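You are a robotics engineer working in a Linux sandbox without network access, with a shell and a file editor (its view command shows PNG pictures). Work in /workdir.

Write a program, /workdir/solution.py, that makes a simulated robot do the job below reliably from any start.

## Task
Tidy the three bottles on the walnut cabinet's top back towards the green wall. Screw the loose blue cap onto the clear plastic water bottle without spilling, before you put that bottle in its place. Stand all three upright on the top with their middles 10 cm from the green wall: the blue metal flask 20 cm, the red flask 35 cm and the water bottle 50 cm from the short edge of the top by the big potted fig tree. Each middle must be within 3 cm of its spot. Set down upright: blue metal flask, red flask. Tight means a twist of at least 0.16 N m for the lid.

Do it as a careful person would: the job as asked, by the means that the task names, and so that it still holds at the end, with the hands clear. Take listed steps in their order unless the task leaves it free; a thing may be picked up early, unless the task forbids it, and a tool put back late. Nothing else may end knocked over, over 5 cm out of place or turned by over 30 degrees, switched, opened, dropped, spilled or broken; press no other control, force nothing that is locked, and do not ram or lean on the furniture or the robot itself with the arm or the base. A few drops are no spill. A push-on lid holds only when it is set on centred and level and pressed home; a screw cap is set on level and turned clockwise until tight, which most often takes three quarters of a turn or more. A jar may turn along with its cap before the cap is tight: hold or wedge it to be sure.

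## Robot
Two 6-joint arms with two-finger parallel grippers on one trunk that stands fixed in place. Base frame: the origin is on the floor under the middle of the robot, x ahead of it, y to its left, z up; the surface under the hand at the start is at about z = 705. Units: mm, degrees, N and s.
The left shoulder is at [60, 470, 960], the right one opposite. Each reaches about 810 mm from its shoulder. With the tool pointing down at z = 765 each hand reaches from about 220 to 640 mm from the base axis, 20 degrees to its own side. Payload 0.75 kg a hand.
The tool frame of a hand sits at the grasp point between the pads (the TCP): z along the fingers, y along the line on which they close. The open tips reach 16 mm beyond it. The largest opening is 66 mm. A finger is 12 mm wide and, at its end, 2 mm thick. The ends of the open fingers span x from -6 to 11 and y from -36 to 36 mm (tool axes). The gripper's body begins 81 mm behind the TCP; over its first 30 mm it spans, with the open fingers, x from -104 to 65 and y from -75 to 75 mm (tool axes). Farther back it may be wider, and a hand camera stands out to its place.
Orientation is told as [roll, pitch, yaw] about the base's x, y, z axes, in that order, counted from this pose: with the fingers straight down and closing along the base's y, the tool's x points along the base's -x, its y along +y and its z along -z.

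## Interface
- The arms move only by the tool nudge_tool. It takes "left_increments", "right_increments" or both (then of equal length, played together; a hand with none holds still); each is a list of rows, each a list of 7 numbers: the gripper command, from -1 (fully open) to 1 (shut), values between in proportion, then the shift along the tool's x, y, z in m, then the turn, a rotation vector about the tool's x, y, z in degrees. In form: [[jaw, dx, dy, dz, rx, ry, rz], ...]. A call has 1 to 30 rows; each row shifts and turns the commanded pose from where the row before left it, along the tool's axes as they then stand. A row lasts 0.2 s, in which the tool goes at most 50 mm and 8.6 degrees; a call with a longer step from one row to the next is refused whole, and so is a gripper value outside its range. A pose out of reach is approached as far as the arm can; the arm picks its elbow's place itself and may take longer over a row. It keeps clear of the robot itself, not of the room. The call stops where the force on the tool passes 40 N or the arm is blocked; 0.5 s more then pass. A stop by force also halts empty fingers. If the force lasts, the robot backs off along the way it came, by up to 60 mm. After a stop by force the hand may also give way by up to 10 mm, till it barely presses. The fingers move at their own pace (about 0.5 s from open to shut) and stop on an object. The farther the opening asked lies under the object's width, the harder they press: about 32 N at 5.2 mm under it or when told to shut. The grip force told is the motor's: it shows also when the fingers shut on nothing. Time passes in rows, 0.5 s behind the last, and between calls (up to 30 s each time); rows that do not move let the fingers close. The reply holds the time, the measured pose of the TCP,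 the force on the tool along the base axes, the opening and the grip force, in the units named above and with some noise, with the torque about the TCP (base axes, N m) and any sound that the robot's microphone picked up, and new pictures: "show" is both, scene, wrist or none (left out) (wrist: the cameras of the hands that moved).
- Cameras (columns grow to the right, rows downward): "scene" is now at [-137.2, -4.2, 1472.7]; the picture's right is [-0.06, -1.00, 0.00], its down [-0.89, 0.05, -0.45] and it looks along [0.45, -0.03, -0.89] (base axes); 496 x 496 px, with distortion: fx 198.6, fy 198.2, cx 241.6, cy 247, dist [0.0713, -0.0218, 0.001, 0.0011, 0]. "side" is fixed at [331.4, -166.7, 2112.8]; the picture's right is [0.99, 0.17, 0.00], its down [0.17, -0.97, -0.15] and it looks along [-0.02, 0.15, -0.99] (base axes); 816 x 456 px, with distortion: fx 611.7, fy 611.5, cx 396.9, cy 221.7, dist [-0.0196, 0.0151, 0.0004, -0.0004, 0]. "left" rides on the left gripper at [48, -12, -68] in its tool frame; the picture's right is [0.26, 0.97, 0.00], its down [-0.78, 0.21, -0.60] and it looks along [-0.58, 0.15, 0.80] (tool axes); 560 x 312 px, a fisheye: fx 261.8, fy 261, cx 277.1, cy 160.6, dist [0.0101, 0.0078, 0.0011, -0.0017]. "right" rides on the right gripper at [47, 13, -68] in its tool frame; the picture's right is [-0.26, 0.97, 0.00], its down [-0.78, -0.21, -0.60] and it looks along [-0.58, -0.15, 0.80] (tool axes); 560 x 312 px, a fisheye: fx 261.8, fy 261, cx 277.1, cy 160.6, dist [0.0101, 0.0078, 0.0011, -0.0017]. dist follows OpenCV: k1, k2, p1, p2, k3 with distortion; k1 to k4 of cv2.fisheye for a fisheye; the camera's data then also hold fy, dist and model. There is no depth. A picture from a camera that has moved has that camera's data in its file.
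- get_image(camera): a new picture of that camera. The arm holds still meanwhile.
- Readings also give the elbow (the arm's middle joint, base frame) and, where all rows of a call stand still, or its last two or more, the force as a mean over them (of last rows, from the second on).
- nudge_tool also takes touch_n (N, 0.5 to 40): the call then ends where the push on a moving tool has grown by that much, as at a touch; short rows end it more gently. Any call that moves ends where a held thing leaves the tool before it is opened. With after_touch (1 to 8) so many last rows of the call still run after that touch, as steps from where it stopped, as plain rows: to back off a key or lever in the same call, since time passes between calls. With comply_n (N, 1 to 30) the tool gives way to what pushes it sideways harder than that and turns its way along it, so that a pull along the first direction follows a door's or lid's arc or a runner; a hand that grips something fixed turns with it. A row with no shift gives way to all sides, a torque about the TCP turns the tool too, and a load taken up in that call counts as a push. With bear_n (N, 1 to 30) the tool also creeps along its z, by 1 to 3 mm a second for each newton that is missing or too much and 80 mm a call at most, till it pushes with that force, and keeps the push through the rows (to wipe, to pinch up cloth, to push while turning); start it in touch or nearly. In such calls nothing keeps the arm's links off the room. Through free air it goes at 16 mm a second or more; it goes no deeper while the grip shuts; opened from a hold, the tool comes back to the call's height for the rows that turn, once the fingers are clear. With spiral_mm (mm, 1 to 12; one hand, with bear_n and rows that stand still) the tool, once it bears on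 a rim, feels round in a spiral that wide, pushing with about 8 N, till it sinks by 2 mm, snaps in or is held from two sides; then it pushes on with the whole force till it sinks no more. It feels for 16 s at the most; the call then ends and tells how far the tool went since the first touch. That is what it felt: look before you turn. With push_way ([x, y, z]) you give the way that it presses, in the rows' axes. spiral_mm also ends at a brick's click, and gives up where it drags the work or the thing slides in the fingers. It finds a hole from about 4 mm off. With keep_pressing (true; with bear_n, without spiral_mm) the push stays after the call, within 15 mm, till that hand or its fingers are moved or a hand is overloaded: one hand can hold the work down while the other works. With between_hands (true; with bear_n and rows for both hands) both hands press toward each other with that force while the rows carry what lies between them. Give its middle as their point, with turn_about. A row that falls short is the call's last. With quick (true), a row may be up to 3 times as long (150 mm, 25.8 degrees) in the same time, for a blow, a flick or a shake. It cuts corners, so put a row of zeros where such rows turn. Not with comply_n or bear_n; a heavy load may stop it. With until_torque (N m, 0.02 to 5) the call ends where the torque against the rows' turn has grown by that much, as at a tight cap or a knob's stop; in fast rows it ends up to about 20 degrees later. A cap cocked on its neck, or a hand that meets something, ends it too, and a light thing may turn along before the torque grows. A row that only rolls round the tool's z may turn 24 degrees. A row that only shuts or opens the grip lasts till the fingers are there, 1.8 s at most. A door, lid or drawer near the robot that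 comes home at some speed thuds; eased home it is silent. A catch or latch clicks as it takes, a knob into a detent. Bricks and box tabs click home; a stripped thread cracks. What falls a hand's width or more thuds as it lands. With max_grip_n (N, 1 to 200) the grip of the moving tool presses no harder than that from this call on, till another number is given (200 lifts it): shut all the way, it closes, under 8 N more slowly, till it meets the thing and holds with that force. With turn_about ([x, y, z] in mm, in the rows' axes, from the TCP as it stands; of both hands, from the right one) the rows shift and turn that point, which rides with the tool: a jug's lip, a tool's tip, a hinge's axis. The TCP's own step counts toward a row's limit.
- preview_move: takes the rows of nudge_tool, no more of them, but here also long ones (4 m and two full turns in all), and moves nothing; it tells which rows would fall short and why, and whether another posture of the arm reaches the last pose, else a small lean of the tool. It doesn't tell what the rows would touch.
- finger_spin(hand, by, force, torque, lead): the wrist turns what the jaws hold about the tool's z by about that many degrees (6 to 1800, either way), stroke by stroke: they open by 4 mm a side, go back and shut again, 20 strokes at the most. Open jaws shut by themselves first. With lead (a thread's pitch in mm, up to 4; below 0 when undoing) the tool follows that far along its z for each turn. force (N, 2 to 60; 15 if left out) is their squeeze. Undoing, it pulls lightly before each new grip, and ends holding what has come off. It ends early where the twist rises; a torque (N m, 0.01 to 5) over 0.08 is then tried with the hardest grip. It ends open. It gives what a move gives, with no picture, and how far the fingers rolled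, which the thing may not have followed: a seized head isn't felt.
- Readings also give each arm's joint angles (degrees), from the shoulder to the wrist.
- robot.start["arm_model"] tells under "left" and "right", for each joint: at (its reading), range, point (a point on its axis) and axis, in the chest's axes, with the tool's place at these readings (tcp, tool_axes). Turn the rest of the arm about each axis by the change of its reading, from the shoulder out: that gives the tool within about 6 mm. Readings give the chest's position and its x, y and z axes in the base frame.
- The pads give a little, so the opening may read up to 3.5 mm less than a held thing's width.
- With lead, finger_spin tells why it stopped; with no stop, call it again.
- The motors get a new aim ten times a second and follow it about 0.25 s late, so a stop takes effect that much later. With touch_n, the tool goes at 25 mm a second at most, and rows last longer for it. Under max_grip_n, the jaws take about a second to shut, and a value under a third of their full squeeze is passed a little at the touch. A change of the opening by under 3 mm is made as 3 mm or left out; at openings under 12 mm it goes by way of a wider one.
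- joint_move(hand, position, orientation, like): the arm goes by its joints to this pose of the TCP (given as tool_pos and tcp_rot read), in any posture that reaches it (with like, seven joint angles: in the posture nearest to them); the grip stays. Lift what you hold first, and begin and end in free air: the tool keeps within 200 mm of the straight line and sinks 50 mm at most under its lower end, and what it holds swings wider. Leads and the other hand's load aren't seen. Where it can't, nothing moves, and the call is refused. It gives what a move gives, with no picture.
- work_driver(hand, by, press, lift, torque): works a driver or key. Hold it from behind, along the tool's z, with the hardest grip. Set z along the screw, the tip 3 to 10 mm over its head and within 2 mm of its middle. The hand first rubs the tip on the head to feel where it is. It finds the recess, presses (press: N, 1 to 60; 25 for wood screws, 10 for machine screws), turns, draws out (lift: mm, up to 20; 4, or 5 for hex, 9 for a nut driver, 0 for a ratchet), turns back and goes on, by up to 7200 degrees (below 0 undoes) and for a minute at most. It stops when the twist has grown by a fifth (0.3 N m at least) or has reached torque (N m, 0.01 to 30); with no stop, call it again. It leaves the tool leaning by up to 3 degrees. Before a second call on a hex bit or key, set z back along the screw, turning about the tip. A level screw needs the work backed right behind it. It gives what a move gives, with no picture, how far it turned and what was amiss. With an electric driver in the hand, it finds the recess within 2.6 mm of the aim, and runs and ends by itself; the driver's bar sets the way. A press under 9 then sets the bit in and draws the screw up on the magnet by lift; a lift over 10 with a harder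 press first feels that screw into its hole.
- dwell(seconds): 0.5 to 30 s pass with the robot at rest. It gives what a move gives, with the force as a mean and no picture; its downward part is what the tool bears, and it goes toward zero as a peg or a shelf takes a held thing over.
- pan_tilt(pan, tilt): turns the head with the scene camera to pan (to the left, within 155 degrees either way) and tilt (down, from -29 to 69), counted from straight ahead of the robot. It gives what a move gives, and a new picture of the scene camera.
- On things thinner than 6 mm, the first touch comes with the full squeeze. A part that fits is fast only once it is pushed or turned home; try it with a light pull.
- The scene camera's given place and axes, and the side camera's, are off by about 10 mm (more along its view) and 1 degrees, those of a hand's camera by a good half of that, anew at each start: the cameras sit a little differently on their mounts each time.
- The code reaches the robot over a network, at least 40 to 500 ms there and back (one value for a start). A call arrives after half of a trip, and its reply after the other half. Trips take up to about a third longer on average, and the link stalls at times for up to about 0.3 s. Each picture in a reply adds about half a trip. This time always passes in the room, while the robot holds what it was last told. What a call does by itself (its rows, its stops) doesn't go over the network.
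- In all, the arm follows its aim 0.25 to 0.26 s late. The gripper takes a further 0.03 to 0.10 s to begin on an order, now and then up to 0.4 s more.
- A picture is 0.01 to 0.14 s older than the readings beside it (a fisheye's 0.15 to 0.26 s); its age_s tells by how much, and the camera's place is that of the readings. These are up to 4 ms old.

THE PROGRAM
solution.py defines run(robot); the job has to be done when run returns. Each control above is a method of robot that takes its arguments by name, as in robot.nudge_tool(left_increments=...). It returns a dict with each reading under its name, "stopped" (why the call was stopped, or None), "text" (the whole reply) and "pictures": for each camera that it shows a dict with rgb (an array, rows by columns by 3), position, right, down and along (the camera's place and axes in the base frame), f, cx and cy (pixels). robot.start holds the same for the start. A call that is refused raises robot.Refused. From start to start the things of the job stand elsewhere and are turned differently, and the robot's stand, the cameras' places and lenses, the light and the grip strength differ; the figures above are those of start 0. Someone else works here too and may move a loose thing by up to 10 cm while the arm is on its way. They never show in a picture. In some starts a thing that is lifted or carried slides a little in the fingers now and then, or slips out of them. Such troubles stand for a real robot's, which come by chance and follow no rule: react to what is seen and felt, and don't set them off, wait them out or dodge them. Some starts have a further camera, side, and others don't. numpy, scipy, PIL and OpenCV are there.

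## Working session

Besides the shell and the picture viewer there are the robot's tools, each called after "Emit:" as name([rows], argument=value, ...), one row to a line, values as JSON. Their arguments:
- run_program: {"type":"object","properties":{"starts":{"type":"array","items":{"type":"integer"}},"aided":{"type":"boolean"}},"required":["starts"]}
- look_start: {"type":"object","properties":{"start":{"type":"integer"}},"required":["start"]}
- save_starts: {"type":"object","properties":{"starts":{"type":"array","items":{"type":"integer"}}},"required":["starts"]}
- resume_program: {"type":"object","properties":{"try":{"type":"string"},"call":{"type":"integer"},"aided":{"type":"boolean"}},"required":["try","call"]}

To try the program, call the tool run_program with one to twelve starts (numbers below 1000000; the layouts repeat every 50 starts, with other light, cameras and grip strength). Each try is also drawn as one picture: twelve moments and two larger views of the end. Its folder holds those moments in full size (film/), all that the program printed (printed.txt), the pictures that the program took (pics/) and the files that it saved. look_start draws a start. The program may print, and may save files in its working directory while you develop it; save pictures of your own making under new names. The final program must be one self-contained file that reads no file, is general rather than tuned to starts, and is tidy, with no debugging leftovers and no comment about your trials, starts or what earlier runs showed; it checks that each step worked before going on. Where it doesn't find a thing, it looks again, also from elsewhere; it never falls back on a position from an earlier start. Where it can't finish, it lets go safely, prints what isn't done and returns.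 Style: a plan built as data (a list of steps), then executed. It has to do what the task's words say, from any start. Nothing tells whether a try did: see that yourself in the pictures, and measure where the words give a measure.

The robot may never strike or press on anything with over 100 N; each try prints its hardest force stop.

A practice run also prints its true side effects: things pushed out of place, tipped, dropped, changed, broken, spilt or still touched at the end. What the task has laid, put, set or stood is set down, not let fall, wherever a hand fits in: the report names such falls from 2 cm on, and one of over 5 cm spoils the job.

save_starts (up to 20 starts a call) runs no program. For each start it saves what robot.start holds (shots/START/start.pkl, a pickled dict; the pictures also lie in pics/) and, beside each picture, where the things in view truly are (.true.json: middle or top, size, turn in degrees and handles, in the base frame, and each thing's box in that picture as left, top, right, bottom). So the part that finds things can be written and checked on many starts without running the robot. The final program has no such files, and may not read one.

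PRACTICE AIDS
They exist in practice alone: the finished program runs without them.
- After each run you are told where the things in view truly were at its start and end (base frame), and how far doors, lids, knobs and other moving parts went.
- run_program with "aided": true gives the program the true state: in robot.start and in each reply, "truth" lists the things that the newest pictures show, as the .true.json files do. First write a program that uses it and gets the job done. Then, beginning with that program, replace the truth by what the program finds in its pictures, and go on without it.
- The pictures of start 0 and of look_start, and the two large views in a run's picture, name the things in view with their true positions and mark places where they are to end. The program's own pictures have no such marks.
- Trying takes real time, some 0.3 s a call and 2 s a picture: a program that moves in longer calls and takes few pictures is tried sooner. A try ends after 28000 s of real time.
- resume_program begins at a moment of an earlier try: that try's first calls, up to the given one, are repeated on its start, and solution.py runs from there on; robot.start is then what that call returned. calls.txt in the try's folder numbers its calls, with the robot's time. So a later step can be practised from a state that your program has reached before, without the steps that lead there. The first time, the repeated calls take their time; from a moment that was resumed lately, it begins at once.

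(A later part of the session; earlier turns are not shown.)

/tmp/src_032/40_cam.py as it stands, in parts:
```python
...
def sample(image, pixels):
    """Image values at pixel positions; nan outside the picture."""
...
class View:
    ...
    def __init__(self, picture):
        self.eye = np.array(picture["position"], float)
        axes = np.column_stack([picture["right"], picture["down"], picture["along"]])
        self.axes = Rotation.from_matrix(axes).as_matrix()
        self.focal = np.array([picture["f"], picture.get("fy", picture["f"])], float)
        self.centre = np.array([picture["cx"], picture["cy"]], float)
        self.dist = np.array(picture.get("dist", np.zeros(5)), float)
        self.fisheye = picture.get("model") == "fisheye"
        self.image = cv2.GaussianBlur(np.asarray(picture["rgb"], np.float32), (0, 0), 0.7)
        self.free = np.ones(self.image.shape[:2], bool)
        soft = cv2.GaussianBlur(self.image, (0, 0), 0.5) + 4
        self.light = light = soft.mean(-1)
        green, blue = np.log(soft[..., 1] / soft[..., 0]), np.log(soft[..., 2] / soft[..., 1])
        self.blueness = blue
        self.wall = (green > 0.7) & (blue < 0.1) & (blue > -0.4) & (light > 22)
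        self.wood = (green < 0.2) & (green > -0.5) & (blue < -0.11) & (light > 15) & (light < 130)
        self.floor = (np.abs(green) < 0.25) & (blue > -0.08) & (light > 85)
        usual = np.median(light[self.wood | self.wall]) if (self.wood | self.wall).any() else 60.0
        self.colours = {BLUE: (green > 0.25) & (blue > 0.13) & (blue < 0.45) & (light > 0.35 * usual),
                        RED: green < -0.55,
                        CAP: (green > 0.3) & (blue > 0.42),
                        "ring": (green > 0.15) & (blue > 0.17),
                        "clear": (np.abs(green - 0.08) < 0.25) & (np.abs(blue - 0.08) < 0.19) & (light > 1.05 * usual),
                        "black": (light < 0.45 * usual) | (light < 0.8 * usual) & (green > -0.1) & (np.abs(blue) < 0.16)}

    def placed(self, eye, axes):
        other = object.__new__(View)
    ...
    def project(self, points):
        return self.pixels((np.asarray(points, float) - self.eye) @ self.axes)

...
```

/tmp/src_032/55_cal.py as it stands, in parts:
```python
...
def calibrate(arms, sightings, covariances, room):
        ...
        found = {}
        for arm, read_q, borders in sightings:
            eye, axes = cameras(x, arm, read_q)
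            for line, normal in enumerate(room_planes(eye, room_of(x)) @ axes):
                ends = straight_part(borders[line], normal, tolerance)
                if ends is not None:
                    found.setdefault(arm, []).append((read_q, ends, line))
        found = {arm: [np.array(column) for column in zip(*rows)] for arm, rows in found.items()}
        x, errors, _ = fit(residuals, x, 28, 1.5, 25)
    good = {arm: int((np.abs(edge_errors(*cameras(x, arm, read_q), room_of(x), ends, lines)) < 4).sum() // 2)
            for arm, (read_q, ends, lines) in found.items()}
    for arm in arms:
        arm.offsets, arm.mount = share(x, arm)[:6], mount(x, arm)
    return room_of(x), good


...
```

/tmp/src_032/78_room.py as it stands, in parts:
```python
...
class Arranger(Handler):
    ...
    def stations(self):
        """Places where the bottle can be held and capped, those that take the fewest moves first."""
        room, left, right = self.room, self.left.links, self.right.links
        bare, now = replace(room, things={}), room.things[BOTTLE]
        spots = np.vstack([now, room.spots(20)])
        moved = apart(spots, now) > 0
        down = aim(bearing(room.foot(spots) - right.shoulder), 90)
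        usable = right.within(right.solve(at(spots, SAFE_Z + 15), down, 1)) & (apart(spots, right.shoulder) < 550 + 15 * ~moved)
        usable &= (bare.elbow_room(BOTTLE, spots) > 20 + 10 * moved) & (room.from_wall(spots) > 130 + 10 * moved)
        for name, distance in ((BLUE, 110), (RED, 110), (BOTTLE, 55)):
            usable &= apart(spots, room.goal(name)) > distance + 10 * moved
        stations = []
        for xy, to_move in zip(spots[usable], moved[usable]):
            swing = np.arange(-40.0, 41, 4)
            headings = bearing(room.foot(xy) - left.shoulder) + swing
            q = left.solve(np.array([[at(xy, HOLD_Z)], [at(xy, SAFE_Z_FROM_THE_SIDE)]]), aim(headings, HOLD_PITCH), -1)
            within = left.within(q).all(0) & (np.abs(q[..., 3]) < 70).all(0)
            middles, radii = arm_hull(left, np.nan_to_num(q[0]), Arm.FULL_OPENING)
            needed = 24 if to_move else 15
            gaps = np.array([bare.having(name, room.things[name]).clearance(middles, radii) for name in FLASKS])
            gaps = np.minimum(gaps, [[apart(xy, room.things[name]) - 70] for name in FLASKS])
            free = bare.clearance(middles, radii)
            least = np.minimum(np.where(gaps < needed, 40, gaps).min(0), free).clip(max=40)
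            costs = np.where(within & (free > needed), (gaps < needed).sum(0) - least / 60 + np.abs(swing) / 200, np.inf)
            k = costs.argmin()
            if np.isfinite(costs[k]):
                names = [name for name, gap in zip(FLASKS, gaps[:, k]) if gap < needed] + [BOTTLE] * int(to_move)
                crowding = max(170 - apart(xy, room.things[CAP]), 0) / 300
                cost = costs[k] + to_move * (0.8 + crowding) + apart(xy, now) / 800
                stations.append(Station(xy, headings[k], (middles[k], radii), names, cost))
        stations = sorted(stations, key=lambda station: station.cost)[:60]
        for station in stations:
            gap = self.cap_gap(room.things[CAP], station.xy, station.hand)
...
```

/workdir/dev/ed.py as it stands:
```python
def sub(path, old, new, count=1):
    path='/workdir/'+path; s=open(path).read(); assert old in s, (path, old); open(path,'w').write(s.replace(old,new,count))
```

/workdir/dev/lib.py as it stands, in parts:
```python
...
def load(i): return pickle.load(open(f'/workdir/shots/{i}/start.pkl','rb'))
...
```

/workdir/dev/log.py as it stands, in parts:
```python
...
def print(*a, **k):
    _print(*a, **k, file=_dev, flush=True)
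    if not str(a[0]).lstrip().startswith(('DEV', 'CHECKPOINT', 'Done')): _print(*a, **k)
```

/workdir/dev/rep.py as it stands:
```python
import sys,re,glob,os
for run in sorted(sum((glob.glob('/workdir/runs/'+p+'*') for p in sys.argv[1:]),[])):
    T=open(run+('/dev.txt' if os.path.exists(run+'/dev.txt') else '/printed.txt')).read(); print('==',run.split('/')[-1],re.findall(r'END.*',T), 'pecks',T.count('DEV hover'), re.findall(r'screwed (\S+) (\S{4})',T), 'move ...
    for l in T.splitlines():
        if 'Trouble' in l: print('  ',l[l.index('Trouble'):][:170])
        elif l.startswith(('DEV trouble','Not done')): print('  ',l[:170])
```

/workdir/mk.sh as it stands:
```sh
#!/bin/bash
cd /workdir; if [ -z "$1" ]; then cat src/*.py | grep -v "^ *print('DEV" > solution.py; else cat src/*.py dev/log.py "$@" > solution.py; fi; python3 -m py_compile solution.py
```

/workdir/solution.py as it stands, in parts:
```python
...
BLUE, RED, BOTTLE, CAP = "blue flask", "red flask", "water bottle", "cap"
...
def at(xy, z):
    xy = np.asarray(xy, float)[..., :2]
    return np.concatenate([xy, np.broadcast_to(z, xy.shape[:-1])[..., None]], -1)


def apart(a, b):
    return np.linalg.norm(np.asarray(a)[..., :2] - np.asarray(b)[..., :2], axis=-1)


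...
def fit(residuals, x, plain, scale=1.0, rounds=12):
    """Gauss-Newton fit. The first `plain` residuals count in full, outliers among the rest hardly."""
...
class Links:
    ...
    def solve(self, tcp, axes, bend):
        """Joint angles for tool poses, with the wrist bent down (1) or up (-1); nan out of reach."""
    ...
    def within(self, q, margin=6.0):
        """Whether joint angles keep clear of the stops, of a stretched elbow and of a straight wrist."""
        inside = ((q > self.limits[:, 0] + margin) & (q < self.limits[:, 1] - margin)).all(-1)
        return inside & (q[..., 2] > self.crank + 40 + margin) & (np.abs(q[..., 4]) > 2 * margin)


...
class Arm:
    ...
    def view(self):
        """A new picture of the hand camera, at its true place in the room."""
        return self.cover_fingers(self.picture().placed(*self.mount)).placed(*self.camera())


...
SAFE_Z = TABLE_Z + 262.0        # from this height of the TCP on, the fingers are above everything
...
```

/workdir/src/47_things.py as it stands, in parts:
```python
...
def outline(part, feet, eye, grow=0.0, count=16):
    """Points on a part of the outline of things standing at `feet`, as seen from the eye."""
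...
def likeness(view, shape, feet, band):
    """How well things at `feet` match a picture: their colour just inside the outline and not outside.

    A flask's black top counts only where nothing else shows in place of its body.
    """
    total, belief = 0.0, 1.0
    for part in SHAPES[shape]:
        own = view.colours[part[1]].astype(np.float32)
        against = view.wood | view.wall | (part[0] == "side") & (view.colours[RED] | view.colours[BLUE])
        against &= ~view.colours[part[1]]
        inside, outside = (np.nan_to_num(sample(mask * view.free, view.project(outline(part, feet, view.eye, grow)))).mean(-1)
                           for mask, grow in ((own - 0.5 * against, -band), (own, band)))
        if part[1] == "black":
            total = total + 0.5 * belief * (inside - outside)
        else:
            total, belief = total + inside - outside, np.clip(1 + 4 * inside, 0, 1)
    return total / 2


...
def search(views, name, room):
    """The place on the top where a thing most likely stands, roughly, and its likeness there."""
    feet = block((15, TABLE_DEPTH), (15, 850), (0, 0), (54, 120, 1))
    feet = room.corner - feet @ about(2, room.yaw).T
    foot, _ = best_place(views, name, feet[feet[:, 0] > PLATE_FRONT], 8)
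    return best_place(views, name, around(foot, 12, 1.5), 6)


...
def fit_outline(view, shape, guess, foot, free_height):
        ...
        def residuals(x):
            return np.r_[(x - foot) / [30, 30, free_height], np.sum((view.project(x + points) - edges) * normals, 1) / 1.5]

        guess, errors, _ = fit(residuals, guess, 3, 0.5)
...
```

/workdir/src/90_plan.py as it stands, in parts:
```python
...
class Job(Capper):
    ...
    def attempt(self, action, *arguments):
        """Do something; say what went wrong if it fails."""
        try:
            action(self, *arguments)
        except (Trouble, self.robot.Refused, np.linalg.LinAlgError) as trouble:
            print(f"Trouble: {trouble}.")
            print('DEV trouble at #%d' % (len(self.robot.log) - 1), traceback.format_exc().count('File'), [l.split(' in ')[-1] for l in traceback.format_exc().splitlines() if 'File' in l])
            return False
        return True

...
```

```bash
cd /workdir; python3 dev/rep.py 034 | grep ==; for s in 31 32 33; do grep -A22 "FAKE move red" runs/034_start$s/dev.txt | tail -23 | cut -c1-260; echo =====; done;  grep -A8 "FAKE move water" runs/034_start34/dev.txt | tail -9 | cut -c1-260
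```

```text
== 034_start31 ['END t 707.0 calls 390'] pecks 1 [('280.0', '0.60')] moves 5
== 034_start32 ['END t 698.7 calls 387'] pecks 1 [('275.0', '0.57')] moves 5
== 034_start33 ['END t 632.5 calls 388'] pecks 2 [('275.0', '0.57')] moves 5
== 034_start34 ['END t 645.5 calls 380'] pecks 1 [('275.0', '0.41')] moves 5
FAKE move red flask believed [350.7 108.5] truly [386.6  87.7]
Done: stand the blue flask on its spot.
DEV survey {'blue flask': ([507.0, 202.0], 1.66), 'red flask': ([387.0, 86.0], 1.73), 'water bottle': ([423.0, -120.0], 3.23)}

CHECKPOINT 254 survey t 475.9
DEV plan red flask left pitch 58 headings -50 -19 gap 34 via [443.9  69.5] to [501.3  52.9]
DEV glance blue flask 0.85 0.83 9; DEV glance red flask 1.31 1.33 4; DEV glance water bottle 1.96 1.93 6; DEV measure red flask [0.83] 106 106; DEV sight #261 red flask [387.6  85.2 705.8]
DEV measure red flask [0.3] 47 47; DEV sight #267 red flask [387.2  85.7 705.9]
DEV   down [400.9  69.8 946.6] [ 0.8 -0.3  0.2] [ 2.9 -3.4 -0.2]
DEV   down [400.8  69.8 937.1] [-0.8  0.   0.4] [ 0.5 -0.9 -2.2]
DEV   down [400.7  69.9 927.6] [-0.8  0.3 -0.1] [-1.8  2.5 -1.9]
DEV   down [400.6  70.  918.1] [ 1.  -0.3  0.5] [-0.9 -1.4 -2. ]
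DEV   down [400.5  70.1 908.6] [ 0.1  1.8 -0.7] [-5.5  5.2 -3. ]
DEV   down [400.4  70.2 899.1] [-0.7  0.4 -0.7] [-4.5  6.5 -4.4]
DEV   down [396.5  74.6 890.5] [ 1.5 -1.8  2.9] [-1.2  0.3 -1.5]
DEV   down [393.2  78.6 882.6] [-0.4  0.3 -0.2] [-6.   6.9 -2.7]
DEV grip 61.3 [-0.7  0.  -0.3]
DEV mark #276 1.0; DEV lifted [ 0.2 -1.9  4.1] 62.8
Trouble: the red flask has slid in the left hand.
DEV trouble at #282 4 ['attempt', 'stand', 'move', 'check_hold']
DEV   set -2.0 [ 4.9 -7.1 18.2] [-0.2 -2.   8.7]
DEV survey {'blue flask': ([507.0, 202.0], 1.55), 'red flask': ([390.0, 78.0], 1.76), 'water bottle': ([423.0, -120.0], 3.2)}

=====
FAKE move red flask believed [373.9  73.5] truly [313.  71.]
Done: stand the blue flask on its spot.
DEV survey {'blue flask': ([512.0, 193.0], 2.02), 'red flask': ([313.0, 71.0], 1.6), 'water bottle': ([402.0, -171.0], 3.08)}

CHECKPOINT 288 survey t 543.8
DEV plan red flask left pitch 58 headings -58 -19 gap 35 via [412.3  60.1] to [503.3  50.2]
DEV glance blue flask 0.59 0.57 9; DEV glance red flask 1.37 1.37 0; DEV glance water bottle 1.65 1.66 4; DEV measure red flask [0.81] 105 105; DEV sight #295 red flask [313.9  73.3 705.9]
DEV measure red flask [0.27] 43 44; DEV sight #300 red flask [313.8  74.1 706.3]
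DEV   down [324.3  55.9 947.1] [-1.4 -1.3  0. ] [ 0.8 -2.4  0.8]
DEV   down [324.4  56.1 937.5] [ 1.2  0.5 -0.5] [-0.9 -0.6 -4.2]
DEV   down [324.4  56.3 927.9] [ 0.  -0.1  0.4] [ 0.6 -1.8 -1.7]
DEV   down [324.5  56.4 918.4] [-0.1  1.2 -0. ] [ 0.2 -0.3 -1.8]
DEV   down [324.5  56.6 908.8] [ 0.3 -1.   0.3] [ 0.6 -0.1 -3.3]
DEV   down [324.5  56.8 899.3] [-0.8 -0.5  0.3] [-0.2 -1.2 -1.2]
DEV   down [322.1  59.5 894. ] [ 0.7 -0.7  1.5] [ 2.9 -3.8 -0.9]
DEV   down [320.4  62.8 888.4] [ 0.1  0.4 -0.6] [-1.2  2.2 -3.5]
DEV   down [318.7  66.1 882.8] [0.1 0.1 0.1] [-1.7  2.2 -3. ]
DEV grip 61.4 [0.  0.1 0.2]
DEV mark #310 0.3; DEV lifted [ 0.6 -1.1  2.7] 61.4
DEV mark #313 0.3; DEV leg [ 0.4 -0.8  2.1] 61.4 [ 0.  -0.1 -1.9]
DEV mark #315 0.3; DEV leg [ 0.1  1.2 -0.9] 61.4 [-2.9  4.1 -3.4]
DEV mark #317 0.3; DEV leg [1.4 0.8 1.2] 61.4 [-1.   4.5 -3.1]
DEV mark #319 0.3; DEV leg [ 0.9 -0.2  0.2] 61.4 [ 1.1 -1.6 -3.3]
=====
FAKE move red flask believed [474.   79.4] truly [436.2 144.1]
Done: stand the blue flask on its spot.
DEV survey {'blue flask': ([502.0, 252.0], 1.36), 'red flask': ([443.0, 145.0], 1.55), 'water bottle': ([287.0, -21.0], 1.02)}

CHECKPOINT 300 survey t 498.8
DEV plan red flask left pitch 58 headings 0 -16 gap 36 via [469.  123.7] to [494.6 102.8]
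DEV glance blue flask 0.44 0.42 13; DEV glance red flask 0.87 0.85 4; DEV glance water bottle 1.01 1.01 0; DEV measure red flask [0.72] 104 107; DEV sight #307 red flask [443.  142.  706.8]
DEV measure red flask [0.2] 46 47; DEV sight #311 red flask [442.  141.9 707.5]
DEV   down [463.  141.6 947.3] [ 0.8 -0.8  0.5] [ 5.4 -7.   1.7]
DEV   down [462.9 141.6 937.9] [-0.5  0.2 -0.7] [ 2.  -2.4 -0.9]
DEV   down [462.8 141.7 928.5] [-0.6 -0.2 -0.2] [ 2.5 -3.9  0.7]
DEV   down [462.7 141.7 919.2] [ 0.2  0.6 -0.5] [ 3.9 -3.9  0.1]
DEV   down [462.6 141.8 909.8] [-0.5  0.8 -1.1] [ 0.7 -2.3 -1. ]
DEV   down [462.5 141.8 900.4] [ 0.7 -0.8  0.5] [ 1.5 -1.8 -0.7]
DEV   down [459.3 141.4 895.2] [0.5 0.6 0.3] [ 2.3 -1.6  0.1]
DEV   down [455.4 141.6 889.6] [-1.  -0.7 -0.1] [-1.1 -0.4 -1.2]
DEV   down [451.5 141.9 883.9] [ 0.2  0.3 -0.2] [-1.1  1.9 -1.5]
DEV grip 61.2 [ 0.8 -0.   0. ]
DEV mark #321 0.8; DEV lifted [1.7 0.2 1.7] 61.2
DEV mark #325 0.8; DEV leg [ 2.4 -1.3  3.7] 61.2 [ 0.9 -1.  -2.5]
DEV mark #327 0.8; DEV leg [-1.1 -0.5  0.3] 61.2 [-6.8  8.1 -6.3]
DEV mark #329 0.7; DEV leg [1.1 0.8 0.3] 61.2 [ 0.8 -0.6 -2.7]
DEV mark #332 0.7; DEV   set -2.0 [4.6 1.5 0.5] [11.  -8.7  0.4]
=====
FAKE move water bottle believed [ 412.4 -119.9] truly [393.3 -83.3]
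Done: stand the blue flask on its spot.
DEV survey {'blue flask': ([557.0, 145.0], 1.27), 'red flask': ([456.0, 55.0], 1.5), 'water bottle': ([389.0, -84.0], 4.01)}

CHECKPOINT 291 survey t 503.8
DEV plan red flask left pitch 44 headings -30 -28 gap 26 via [501.5  28.3] to [551.   -2.8]
DEV glance blue flask 0.6 0.58 4; DEV glance red flask 1.12 1.1 9; DEV glance water bottle 1.52 1.52 0; DEV measure red flask [0.58] 108 108; DEV sight #298 red flask [451.7  57.9 706. ]
DEV measure red flask [0.3] 45 50; DEV sight #303 red flask [453.8  57.  705.5]
DEV   down [468.1  47.6 948.1] [-2.4  0.6 -2.3] [-4.2  5.8 -4.8]
```

```bash
cd /workdir; cat > /tmp/ff.py <<'E'
import pickle,glob,re,os,numpy as np
for run in sorted(glob.glob('/workdir/runs/029*')+glob.glob('/workdir/runs/03[02-9]*')):
    L=pickle.load(open(run+'/log.pkl','rb')); T=open(run+('/dev.txt' if os.path.exists(run+'/dev.txt') else '/printed.txt')).read()
    F={h:[r[h+'_finger_force'] for _,_,r in L if h+'_opening' in r and 55<r[h+'_opening']<64.5 and r[h+'_finger_force']>5] for h in ('left','right')}
    real=[(re.findall(r'the (\w+) flask (?:has slid|is not in the)',b)[:1],float(b.split()[0]),len(re.findall('DEV leg',b)),re.findall(r'DEV   set \S+ \[.*? +(\S+?) *\]',b)[-1:]) for b in T.split('DEV grip ')[1:] if re.search(r'flask (has slid|is not in the)',b)]
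    print(run[-11:],{h:round(float(np.median(f)),1) for h,f in F.items() if f},real)
E
python3 /tmp/ff.py
```

```text
/029_start1 {'left': 33.0} []
/029_start2 {'left': 33.0} []
/029_start4 {'left': 32.0, 'right': 32.0} [(['red'], 62.2, 0, ['20.6']), (['red'], 61.3, 0, ['21.9']), (['red'], 60.9, 0, ['0.']), (['red'], 61.0, 0, ['-0.6']), (['red'], 60.6, 0, ['0.']), (['red'], 60.6, 0, ['-0.4']), (['red'], 61.0, 0, ['0.']), (['red'], 60.9, 0, ['0.1'])]
/029_start5 {'left': 32.2} []
/029_start6 {'left': 24.0} []
/029_start7 {'left': 26.9} []
030_start10 {'left': 23.9, 'right': 24.0} []
030_start11 {'left': 33.0} []
030_start12 {'left': 27.9} []
030_start13 {'left': 33.0} [(['red'], 61.2, 1, ['20.4'])]
/030_start8 {'left': 29.8} []
/030_start9 {'left': 30.8} [(['red'], 61.6, 1, ['22.'])]
032_start14 {'left': 32.9, 'right': 33.0} []
032_start15 {} []
032_start17 {'left': 32.9} []
032_start18 {'left': 32.9, 'right': 33.0} []
032_start19 {'left': 21.0} [(['blue'], 61.7, 4, ['2.'])]
032_start20 {'left': 30.8} [(['blue'], 61.4, 2, ['2.1']), (['red'], 62.3, 5, ['3.'])]
032_start21 {'left': 31.0} []
032_start22 {'left': 29.0} [(['red'], 61.2, 1, ['18.6'])]
033_start15 {'left': 29.8, 'right': 29.8} []
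033_start23 {'left': 28.0} []
033_start25 {'left': 32.9, 'right': 32.9} []
033_start26 {'left': 32.8, 'right': 32.9} []
033_start27 {'left': 33.0} []
033_start28 {'left': 32.6} []
033_start29 {'left': 30.1, 'right': 30.0} [(['red'], 61.2, 0, [])]
033_start30 {'left': 33.1, 'right': 32.8} []
034_start31 {'left': 32.9} [(['red'], 61.3, 0, ['18.2'])]
034_start32 {'left': 32.9} []
034_start33 {'left': 32.8} []
034_start34 {'left': 32.8} []
```

```bash
cd /workdir; ./mk.sh; wc solution.py; python3 -m pyflakes solution.py 2>&1 | head; awk 'length>120{print FILENAME": "FNR": "length}' solution.py; grep -n "DEV\|traceback\|robot.log" solution.py; python3 - <<'E'
import ast,re,collections
s=open('/workdir/solution.py').read(); t=ast.parse(s)
names=set()
for n in ast.walk(t):
    if isinstance(n,(ast.FunctionDef,ast.ClassDef)): names.add(n.name)
    if isinstance(n,ast.Name) and isinstance(n.ctx,ast.Store): names.add(n.id)
    if isinstance(n,ast.Attribute) and isinstance(n.ctx,ast.Store): names.add(n.attr)
    if isinstance(n,ast.alias): names.add(n.asname or n.name)
print([n for n in names if len(re.findall(r'\b'+n+r'\b',s))<2])
for f in ast.walk(t):
    if isinstance(f,ast.FunctionDef):
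        st={n.id for n in ast.walk(f) if isinstance(n,ast.Name) and isinstance(n.ctx,ast.Store)}|{a.arg for a in f.args.args}
        ld={n.id for n in ast.walk(f) if isinstance(n,ast.Name) and isinstance(n.ctx,ast.Load)}
        if st-ld-{'_','self'}: print(f.name,st-ld-{'_','self'})
E
```

```text
 1615  9495 78468 solution.py
python3.13: No module named pyflakes
solution.py: 274: 121
solution.py: 501: 126
solution.py: 550: 123
solution.py: 1269: 128
solution.py: 1285: 121
[]
calibrate {'errors'}
```

```bash
cd /workdir; python3 - <<'E'
exec(open('dev/ed.py').read())
sub('src/40_cam.py','''        self.colours = {BLUE: (green > 0.25) & (blue > 0.13) & (blue < 0.45) & (light > 0.35 * usual),
                        RED: green < -0.55,
                        CAP: (green > 0.3) & (blue > 0.42),
                        "ring": (green > 0.15) & (blue > 0.17),
                        "clear": (np.abs(green - 0.08) < 0.25) & (np.abs(blue - 0.08) < 0.19) & (light > 1.05 * usual),
                        "black": (light < 0.45 * usual) | (light < 0.8 * usual) & (green > -0.1) & (np.abs(blue) < 0.16)}
''','''        self.colours = {
            BLUE: (green > 0.25) & (blue > 0.13) & (blue < 0.45) & (light > 0.35 * usual),
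            RED: green < -0.55,
            CAP: (green > 0.3) & (blue > 0.42),
            "ring": (green > 0.15) & (blue > 0.17),
            "clear": (np.abs(green - 0.08) < 0.25) & (np.abs(blue - 0.08) < 0.19) & (light > 1.05 * usual),
            "black": (light < 0.45 * usual) | (light < 0.8 * usual) & (green > -0.1) & (np.abs(blue) < 0.16)}
''')
sub('src/47_things.py','''        inside, outside = (np.nan_to_num(sample(mask * view.free, view.project(outline(part, feet, view.eye, grow)))).mean(-1)
                           for mask, grow in ((own - 0.5 * against, -band), (own, band)))
''','''        inner, outer = (view.project(outline(part, feet, view.eye, grow)) for grow in (-band, band))
        inside = np.nan_to_num(sample((own - 0.5 * against) * view.free, inner)).mean(-1)
        outside = np.nan_to_num(sample(own * view.free, outer)).mean(-1)
''')
sub('src/47_things.py','''            return np.r_[(x - foot) / [30, 30, free_height], np.sum((view.project(x + points) - edges) * normals, 1) / 1.5]
''','''            misses = np.sum((view.project(x + points) - edges) * normals, 1)
            return np.r_[(x - foot) / [30, 30, free_height], misses / 1.5]
''')
sub('src/78_room.py','''        usable = right.within(right.solve(at(spots, SAFE_Z + 15), down, 1)) & (apart(spots, right.shoulder) < 550 + 15 * ~moved)
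''','''        usable = right.within(right.solve(at(spots, SAFE_Z + 15), down, 1))
        usable &= apart(spots, right.shoulder) < 565 - 15 * moved
''')
sub('src/78_room.py','''            costs = np.where(within & (free > needed), (gaps < needed).sum(0) - least / 60 + np.abs(swing) / 200, np.inf)
''','''            costs = (gaps < needed).sum(0) - least / 60 + np.abs(swing) / 200
            costs[~(within & (free > needed))] = np.inf
''')
sub('src/55_cal.py','x, errors, _ = fit(residuals, x, 28, 1.5, 25)','x = fit(residuals, x, 28, 1.5, 25)[0]')
sub('src/90_plan.py','np.linalg.LinAlgError','ValueError')
E
./mk.sh;  awk 'length>120{print FILENAME": "FNR": "length}' solution.py; python3 dev/plansim.py 3 9 24; ./mk.sh dev/full.py
```

```text
3 4s cap>[300, -220](r90) bottle>[360, -60](r90) CAP h-60 g35 c40 blue(l58) red(l58) bottle(r62)
9 4s cap>[480, -240](r75) bottle>[400, -100](r75) CAP h-91 g31 c37 blue(l58) red(l58) bottle(r62)
24 9s bottle>[420, -180](r75) cap>[300, -280](r75) CAP h-53 g39 c30 blue(l58) red(l58) bottle(r62)
```

Emit:
run_program(starts=[35,36,37,38,39,119,204,360,414,572])

```text
start 35: the program ran to its end; ended at 1782 s after 835 calls; force stops 0; side effects: water bottle/cap was dropped, not set down; picture: runs/035_start35/film.png
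truly, at the start (base frame, mm): vacuum flask middle [414.0, 176.0, 806.0], turned -141.0 degrees; narrow walnut top top [460.0, 18.0, 705.0], turned -90.0 degrees; vacuum flask middle [371.0, 62.0, 806.0], turned -39.0 degrees; water bottle middle [332.0, -133.0, 811.0], turned 42.0 degrees; flask cap middle [371.0, 62.0, 906.0], turned -39.0 degrees; flask cap middle [414.0, 176.0, 906.0], turned -141.0 degrees; lid middle [319.0, -230.0, 711.0], turned -90.0 degrees
truly, at the end (base frame, mm): vacuum flask middle [414.0, 176.0, 806.0], turned -141.0 degrees; narrow walnut top top [460.0, 18.0, 705.0], turned -90.0 degrees; vacuum flask middle [355.0, 257.0, 806.0], turned -76.0 degrees; water bottle middle [447.0, -160.0, 811.0], turned 24.0 degrees; flask cap middle [355.0, 257.0, 906.0], turned -76.0 degrees; flask cap middle [414.0, 176.0, 906.0], turned -141.0 degrees; dark cloth middle [454.0, -553.0, 721.0], its own corners [[433.0, -533.0, 706.0], [383.0, -590.0, 721.0], [511.0, -660.0, 706.0], [513.0, -513.0, 706.0]], 37% lying open
Trouble: the cap is not in the right hand.
Trouble: the right arm was stopped: stopped in row 9 (right hand): the held thing left the tool; the commanded pose is now the measured one.
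Trouble: the left arm was stopped: out of reach.
Trouble: the right hand missed the cap.
Trouble: the right hand missed the cap.
Trouble: the cap does not keep its place.
Trouble: the cap is not in front of the right hand.
Trouble: the right hand missed the cap.
Trouble: the right hand missed the cap.
Trouble: the cap is not in the right hand.
Not done: screw the cap onto the water bottle; stand the blue flask on its spot; stand the red flask on its spot; stand the water bottle on its spot; check the whole row.
END t 1782.1 calls 836

start 36: the program ran to its end; ended at 607 s after 355 calls; force stops 0; side effects: none; picture: runs/035_start36/film.png
truly, at the start (base frame, mm): vacuum flask middle [357.0, 222.0, 806.0], turned 9.0 degrees; narrow walnut top top [460.0, 69.0, 705.0], turned -90.0 degrees; vacuum flask middle [345.0, 111.0, 806.0], turned 126.0 degrees; water bottle middle [437.0, -33.0, 811.0], turned -1.0 degrees; flask cap middle [345.0, 111.0, 906.0], turned 126.0 degrees; flask cap middle [357.0, 222.0, 906.0], turned 9.0 degrees; lid middle [313.0, -180.0, 711.0], turned -90.0 degrees
truly, at the end (base frame, mm): vacuum flask middle [560.0, 200.0, 806.0], turned 21.0 degrees; narrow walnut top top [460.0, 69.0, 705.0], turned -90.0 degrees; vacuum flask middle [550.0, 50.0, 806.0], turned 178.0 degrees; water bottle middle [548.0, -100.0, 811.0], turned -13.0 degrees; dark cloth middle [454.0, -503.0, 721.0], its own corners [[434.0, -483.0, 706.0], [383.0, -540.0, 721.0], [511.0, -610.0, 706.0], [513.0, -463.0, 706.0]], 37% lying open; flask cap middle [560.0, 200.0, 906.0], turned 21.0 degrees
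END t 606.5 calls 356

start 37: the program ran to its end; ended at 633 s after 391 calls; force stops 0; side effects: none; picture: runs/035_start37/film.png
truly, at the start (base frame, mm): vacuum flask middle [286.0, 252.0, 806.0], turned 72.0 degrees; narrow walnut top top [410.0, 18.0, 705.0], turned -90.0 degrees; vacuum flask middle [366.0, 28.0, 806.0], turned 143.0 degrees; water bottle middle [270.0, -59.0, 811.0], turned -84.0 degrees; flask cap middle [366.0, 28.0, 906.0], turned 143.0 degrees; flask cap middle [286.0, 252.0, 906.0], turned 72.0 degrees; lid middle [300.0, -182.0, 711.0], turned -90.0 degrees
truly, at the end (base frame, mm): vacuum flask middle [507.0, 145.0, 806.0], turned 40.0 degrees; narrow walnut top top [410.0, 18.0, 705.0], turned -90.0 degrees; vacuum flask middle [509.0, -7.0, 806.0], turned -144.0 degrees; water bottle middle [503.0, -151.0, 811.0], turned -122.0 degrees; lid middle [503.0, -151.0, 915.0], turned -144.0 degrees; dark cloth middle [404.0, -553.0, 721.0], its own corners [[383.0, -533.0, 706.0], [333.0, -590.0, 721.0], [461.0, -660.0, 706.0], [463.0, -513.0, 706.0]], 37% lying open; flask cap middle [507.0, 145.0, 906.0], turned 40.0 degrees
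END t 633.1 calls 392

start 38: the program ran to its end; ended at 747 s after 435 calls; force stops 0; side effects: none; picture: runs/035_start38/film.png
truly, at the start (base frame, mm): vacuum flask middle [289.0, 226.0, 806.0], turned -121.0 degrees; narrow walnut top top [410.0, 69.0, 705.0], turned -90.0 degrees; vacuum flask middle [323.0, 75.0, 806.0], turned 62.0 degrees; water bottle middle [390.0, -109.0, 811.0], turned 176.0 degrees; flask cap middle [289.0, 226.0, 906.0], turned -121.0 degrees; flask cap middle [323.0, 75.0, 906.0], turned 62.0 degrees; lid middle [300.0, -116.0, 711.0], turned -90.0 degrees
truly, at the end (base frame, mm): vacuum flask middle [506.0, 193.0, 806.0], turned -67.0 degrees; narrow walnut top top [410.0, 69.0, 705.0], turned -90.0 degrees; vacuum flask middle [506.0, 51.0, 806.0], turned 98.0 degrees; water bottle middle [503.0, -96.0, 811.0], turned 168.0 degrees; flask cap middle [506.0, 193.0, 906.0], turned -67.0 degrees; dark cloth middle [404.0, -503.0, 721.0], its own corners [[384.0, -483.0, 706.0], [333.0, -540.0, 721.0], [461.0, -610.0, 706.0], [463.0, -463.0, 706.0]], 37% lying open
Trouble: the left arm was stopped: out of reach.
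Trouble: the blue flask was not found.
END t 746.7 calls 436

start 39: the program ran to its end; ended at 696 s after 431 calls; force stops 0; side effects: none; picture: runs/035_start39/film.png
truly, at the start (base frame, mm): vacuum flask middle [374.0, 168.0, 806.0], turned 143.0 degrees; narrow walnut top top [410.0, 68.0, 705.0], turned -90.0 degrees; vacuum flask middle [386.0, -41.0, 806.0], turned -154.0 degrees; water bottle middle [272.0, -95.0, 811.0], turned -59.0 degrees; flask cap middle [374.0, 168.0, 906.0], turned 143.0 degrees; flask cap middle [386.0, -41.0, 906.0], turned -154.0 degrees; lid middle [331.0, -180.0, 711.0], turned -90.0 degrees; dark cloth middle [404.0, -503.0, 721.0], its own corners [[383.0, -483.0, 706.0], [333.0, -540.0, 721.0], [461.0, -610.0, 706.0], [463.0, -463.0, 706.0]], 37% lying open
truly, at the end (base frame, mm): vacuum flask middle [505.0, 193.0, 806.0], turned 155.0 degrees; narrow walnut top top [410.0, 68.0, 705.0], turned -90.0 degrees; vacuum flask middle [506.0, 56.0, 806.0], turned -61.0 degrees; water bottle middle [502.0, -98.0, 811.0], turned -76.0 degrees; flask cap middle [505.0, 193.0, 906.0], turned 155.0 degrees; dark cloth middle [404.0, -503.0, 721.0], its own corners [[383.0, -483.0, 706.0], [333.0, -540.0, 721.0], [461.0, -610.0, 706.0], [463.0, -463.0, 706.0]], 37% lying open
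Trouble: the red flask has slid in the left hand.
Trouble: the red flask has slid in the left hand.
END t 695.5 calls 432

start 119: the program ran to its end; ended at 546 s after 324 calls; force stops 0; side effects: none; picture: runs/035_start119/film.png
truly, at the start (base frame, mm): vacuum flask middle [393.0, 191.0, 806.0], turned -18.0 degrees; narrow walnut top top [460.0, 19.0, 705.0], turned -90.0 degrees; vacuum flask middle [335.0, 36.0, 806.0], turned 96.0 degrees; water bottle middle [352.0, -142.0, 811.0], turned -160.0 degrees; flask cap middle [335.0, 36.0, 906.0], turned 96.0 degrees; flask cap middle [393.0, 191.0, 906.0], turned -18.0 degrees; lid middle [350.0, -258.0, 711.0], turned -90.0 degrees
truly, at the end (base frame, mm): vacuum flask middle [562.0, 145.0, 806.0], turned -11.0 degrees; narrow walnut top top [460.0, 19.0, 705.0], turned -90.0 degrees; vacuum flask middle [559.0, -2.0, 806.0], turned 150.0 degrees; water bottle middle [552.0, -147.0, 811.0], turned -176.0 degrees
END t 545.4 calls 325

start 204: the program ran to its end; ended at 610 s after 324 calls; force stops 0; side effects: none; picture: runs/035_start204/film.png
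truly, at the start (base frame, mm): vacuum flask middle [412.0, 239.0, 806.0], turned 113.0 degrees; narrow walnut top top [460.0, 18.0, 705.0], turned -90.0 degrees; vacuum flask middle [330.0, 115.0, 806.0], turned 154.0 degrees; water bottle middle [331.0, -58.0, 811.0], turned -112.0 degrees; flask cap middle [330.0, 115.0, 906.0], turned 154.0 degrees; flask cap middle [412.0, 239.0, 906.0], turned 113.0 degrees; lid middle [350.0, -191.0, 711.0], turned -90.0 degrees
truly, at the end (base frame, mm): vacuum flask middle [559.0, 147.0, 806.0], turned 118.0 degrees; narrow walnut top top [460.0, 18.0, 705.0], turned -90.0 degrees; vacuum flask middle [553.0, 0.0, 806.0], turned 133.0 degrees; water bottle middle [551.0, -146.0, 811.0], turned -141.0 degrees
END t 609.7 calls 325

start 360: the program ran to its end; ended at 610 s after 361 calls; force stops 0; side effects: none; picture: runs/035_start360/film.png
truly, at the start (base frame, mm): vacuum flask middle [375.0, 163.0, 806.0], turned -78.0 degrees; narrow walnut top top [460.0, 19.0, 705.0], turned -90.0 degrees; vacuum flask middle [324.0, -11.0, 806.0], turned 157.0 degrees; water bottle middle [336.0, -109.0, 811.0], turned -16.0 degrees; flask cap middle [375.0, 163.0, 906.0], turned -78.0 degrees; flask cap middle [324.0, -11.0, 906.0], turned 157.0 degrees; lid middle [309.0, -230.0, 711.0], turned -90.0 degrees
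truly, at the end (base frame, mm): vacuum flask middle [555.0, 148.0, 806.0], turned -67.0 degrees; narrow walnut top top [460.0, 19.0, 705.0], turned -90.0 degrees; vacuum flask middle [553.0, -3.0, 806.0], turned 174.0 degrees; water bottle middle [548.0, -152.0, 811.0], turned -38.0 degrees
Trouble: the red flask has slid in the left hand.
END t 609.8 calls 362

start 414: the program ran to its end; ended at 571 s after 319 calls; force stops 0; side effects: none; picture: runs/035_start414/film.png
truly, at the start (base frame, mm): vacuum flask middle [344.0, 234.0, 806.0], turned 51.0 degrees; narrow walnut top top [460.0, 18.0, 705.0], turned -90.0 degrees; vacuum flask middle [390.0, 31.0, 806.0], turned -130.0 degrees; water bottle middle [379.0, -153.0, 811.0], turned 176.0 degrees; flask cap middle [390.0, 31.0, 906.0], turned -130.0 degrees; flask cap middle [344.0, 234.0, 906.0], turned 51.0 degrees; lid middle [292.0, -230.0, 711.0], turned -90.0 degrees
truly, at the end (base frame, mm): vacuum flask middle [559.0, 154.0, 806.0], turned 59.0 degrees; narrow walnut top top [460.0, 18.0, 705.0], turned -90.0 degrees; vacuum flask middle [562.0, 3.0, 806.0], turned -145.0 degrees; water bottle middle [549.0, -149.0, 811.0], turned 163.0 degrees
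END t 570.4 calls 320

start 572: the program ran to its end; ended at 572 s after 361 calls; force stops 0; side effects: none; picture: runs/035_start572/film.png
truly, at the start (base frame, mm): vacuum flask middle [273.0, 270.0, 806.0], turned 128.0 degrees; narrow walnut top top [410.0, 18.0, 705.0], turned -90.0 degrees; vacuum flask middle [302.0, 81.0, 806.0], turned 37.0 degrees; water bottle middle [373.0, -61.0, 811.0], turned -144.0 degrees; flask cap middle [302.0, 81.0, 906.0], turned 37.0 degrees; flask cap middle [273.0, 270.0, 906.0], turned 128.0 degrees; lid middle [300.0, -142.0, 711.0], turned -90.0 degrees
truly, at the end (base frame, mm): vacuum flask middle [507.0, 148.0, 806.0], turned 137.0 degrees; narrow walnut top top [410.0, 18.0, 705.0], turned -90.0 degrees; vacuum flask middle [506.0, 4.0, 806.0], turned 16.0 degrees; water bottle middle [500.0, -148.0, 811.0], turned -162.0 degrees; dark cloth middle [404.0, -553.0, 721.0], its own corners [[383.0, -533.0, 706.0], [333.0, -590.0, 721.0], [461.0, -660.0, 706.0], [463.0, -513.0, 706.0]], 37% lying open; lid middle [500.0, -148.0, 915.0], turned 140.0 degrees; flask cap middle [507.0, 148.0, 906.0], turned 137.0 degrees
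END t 571.6 calls 362
```

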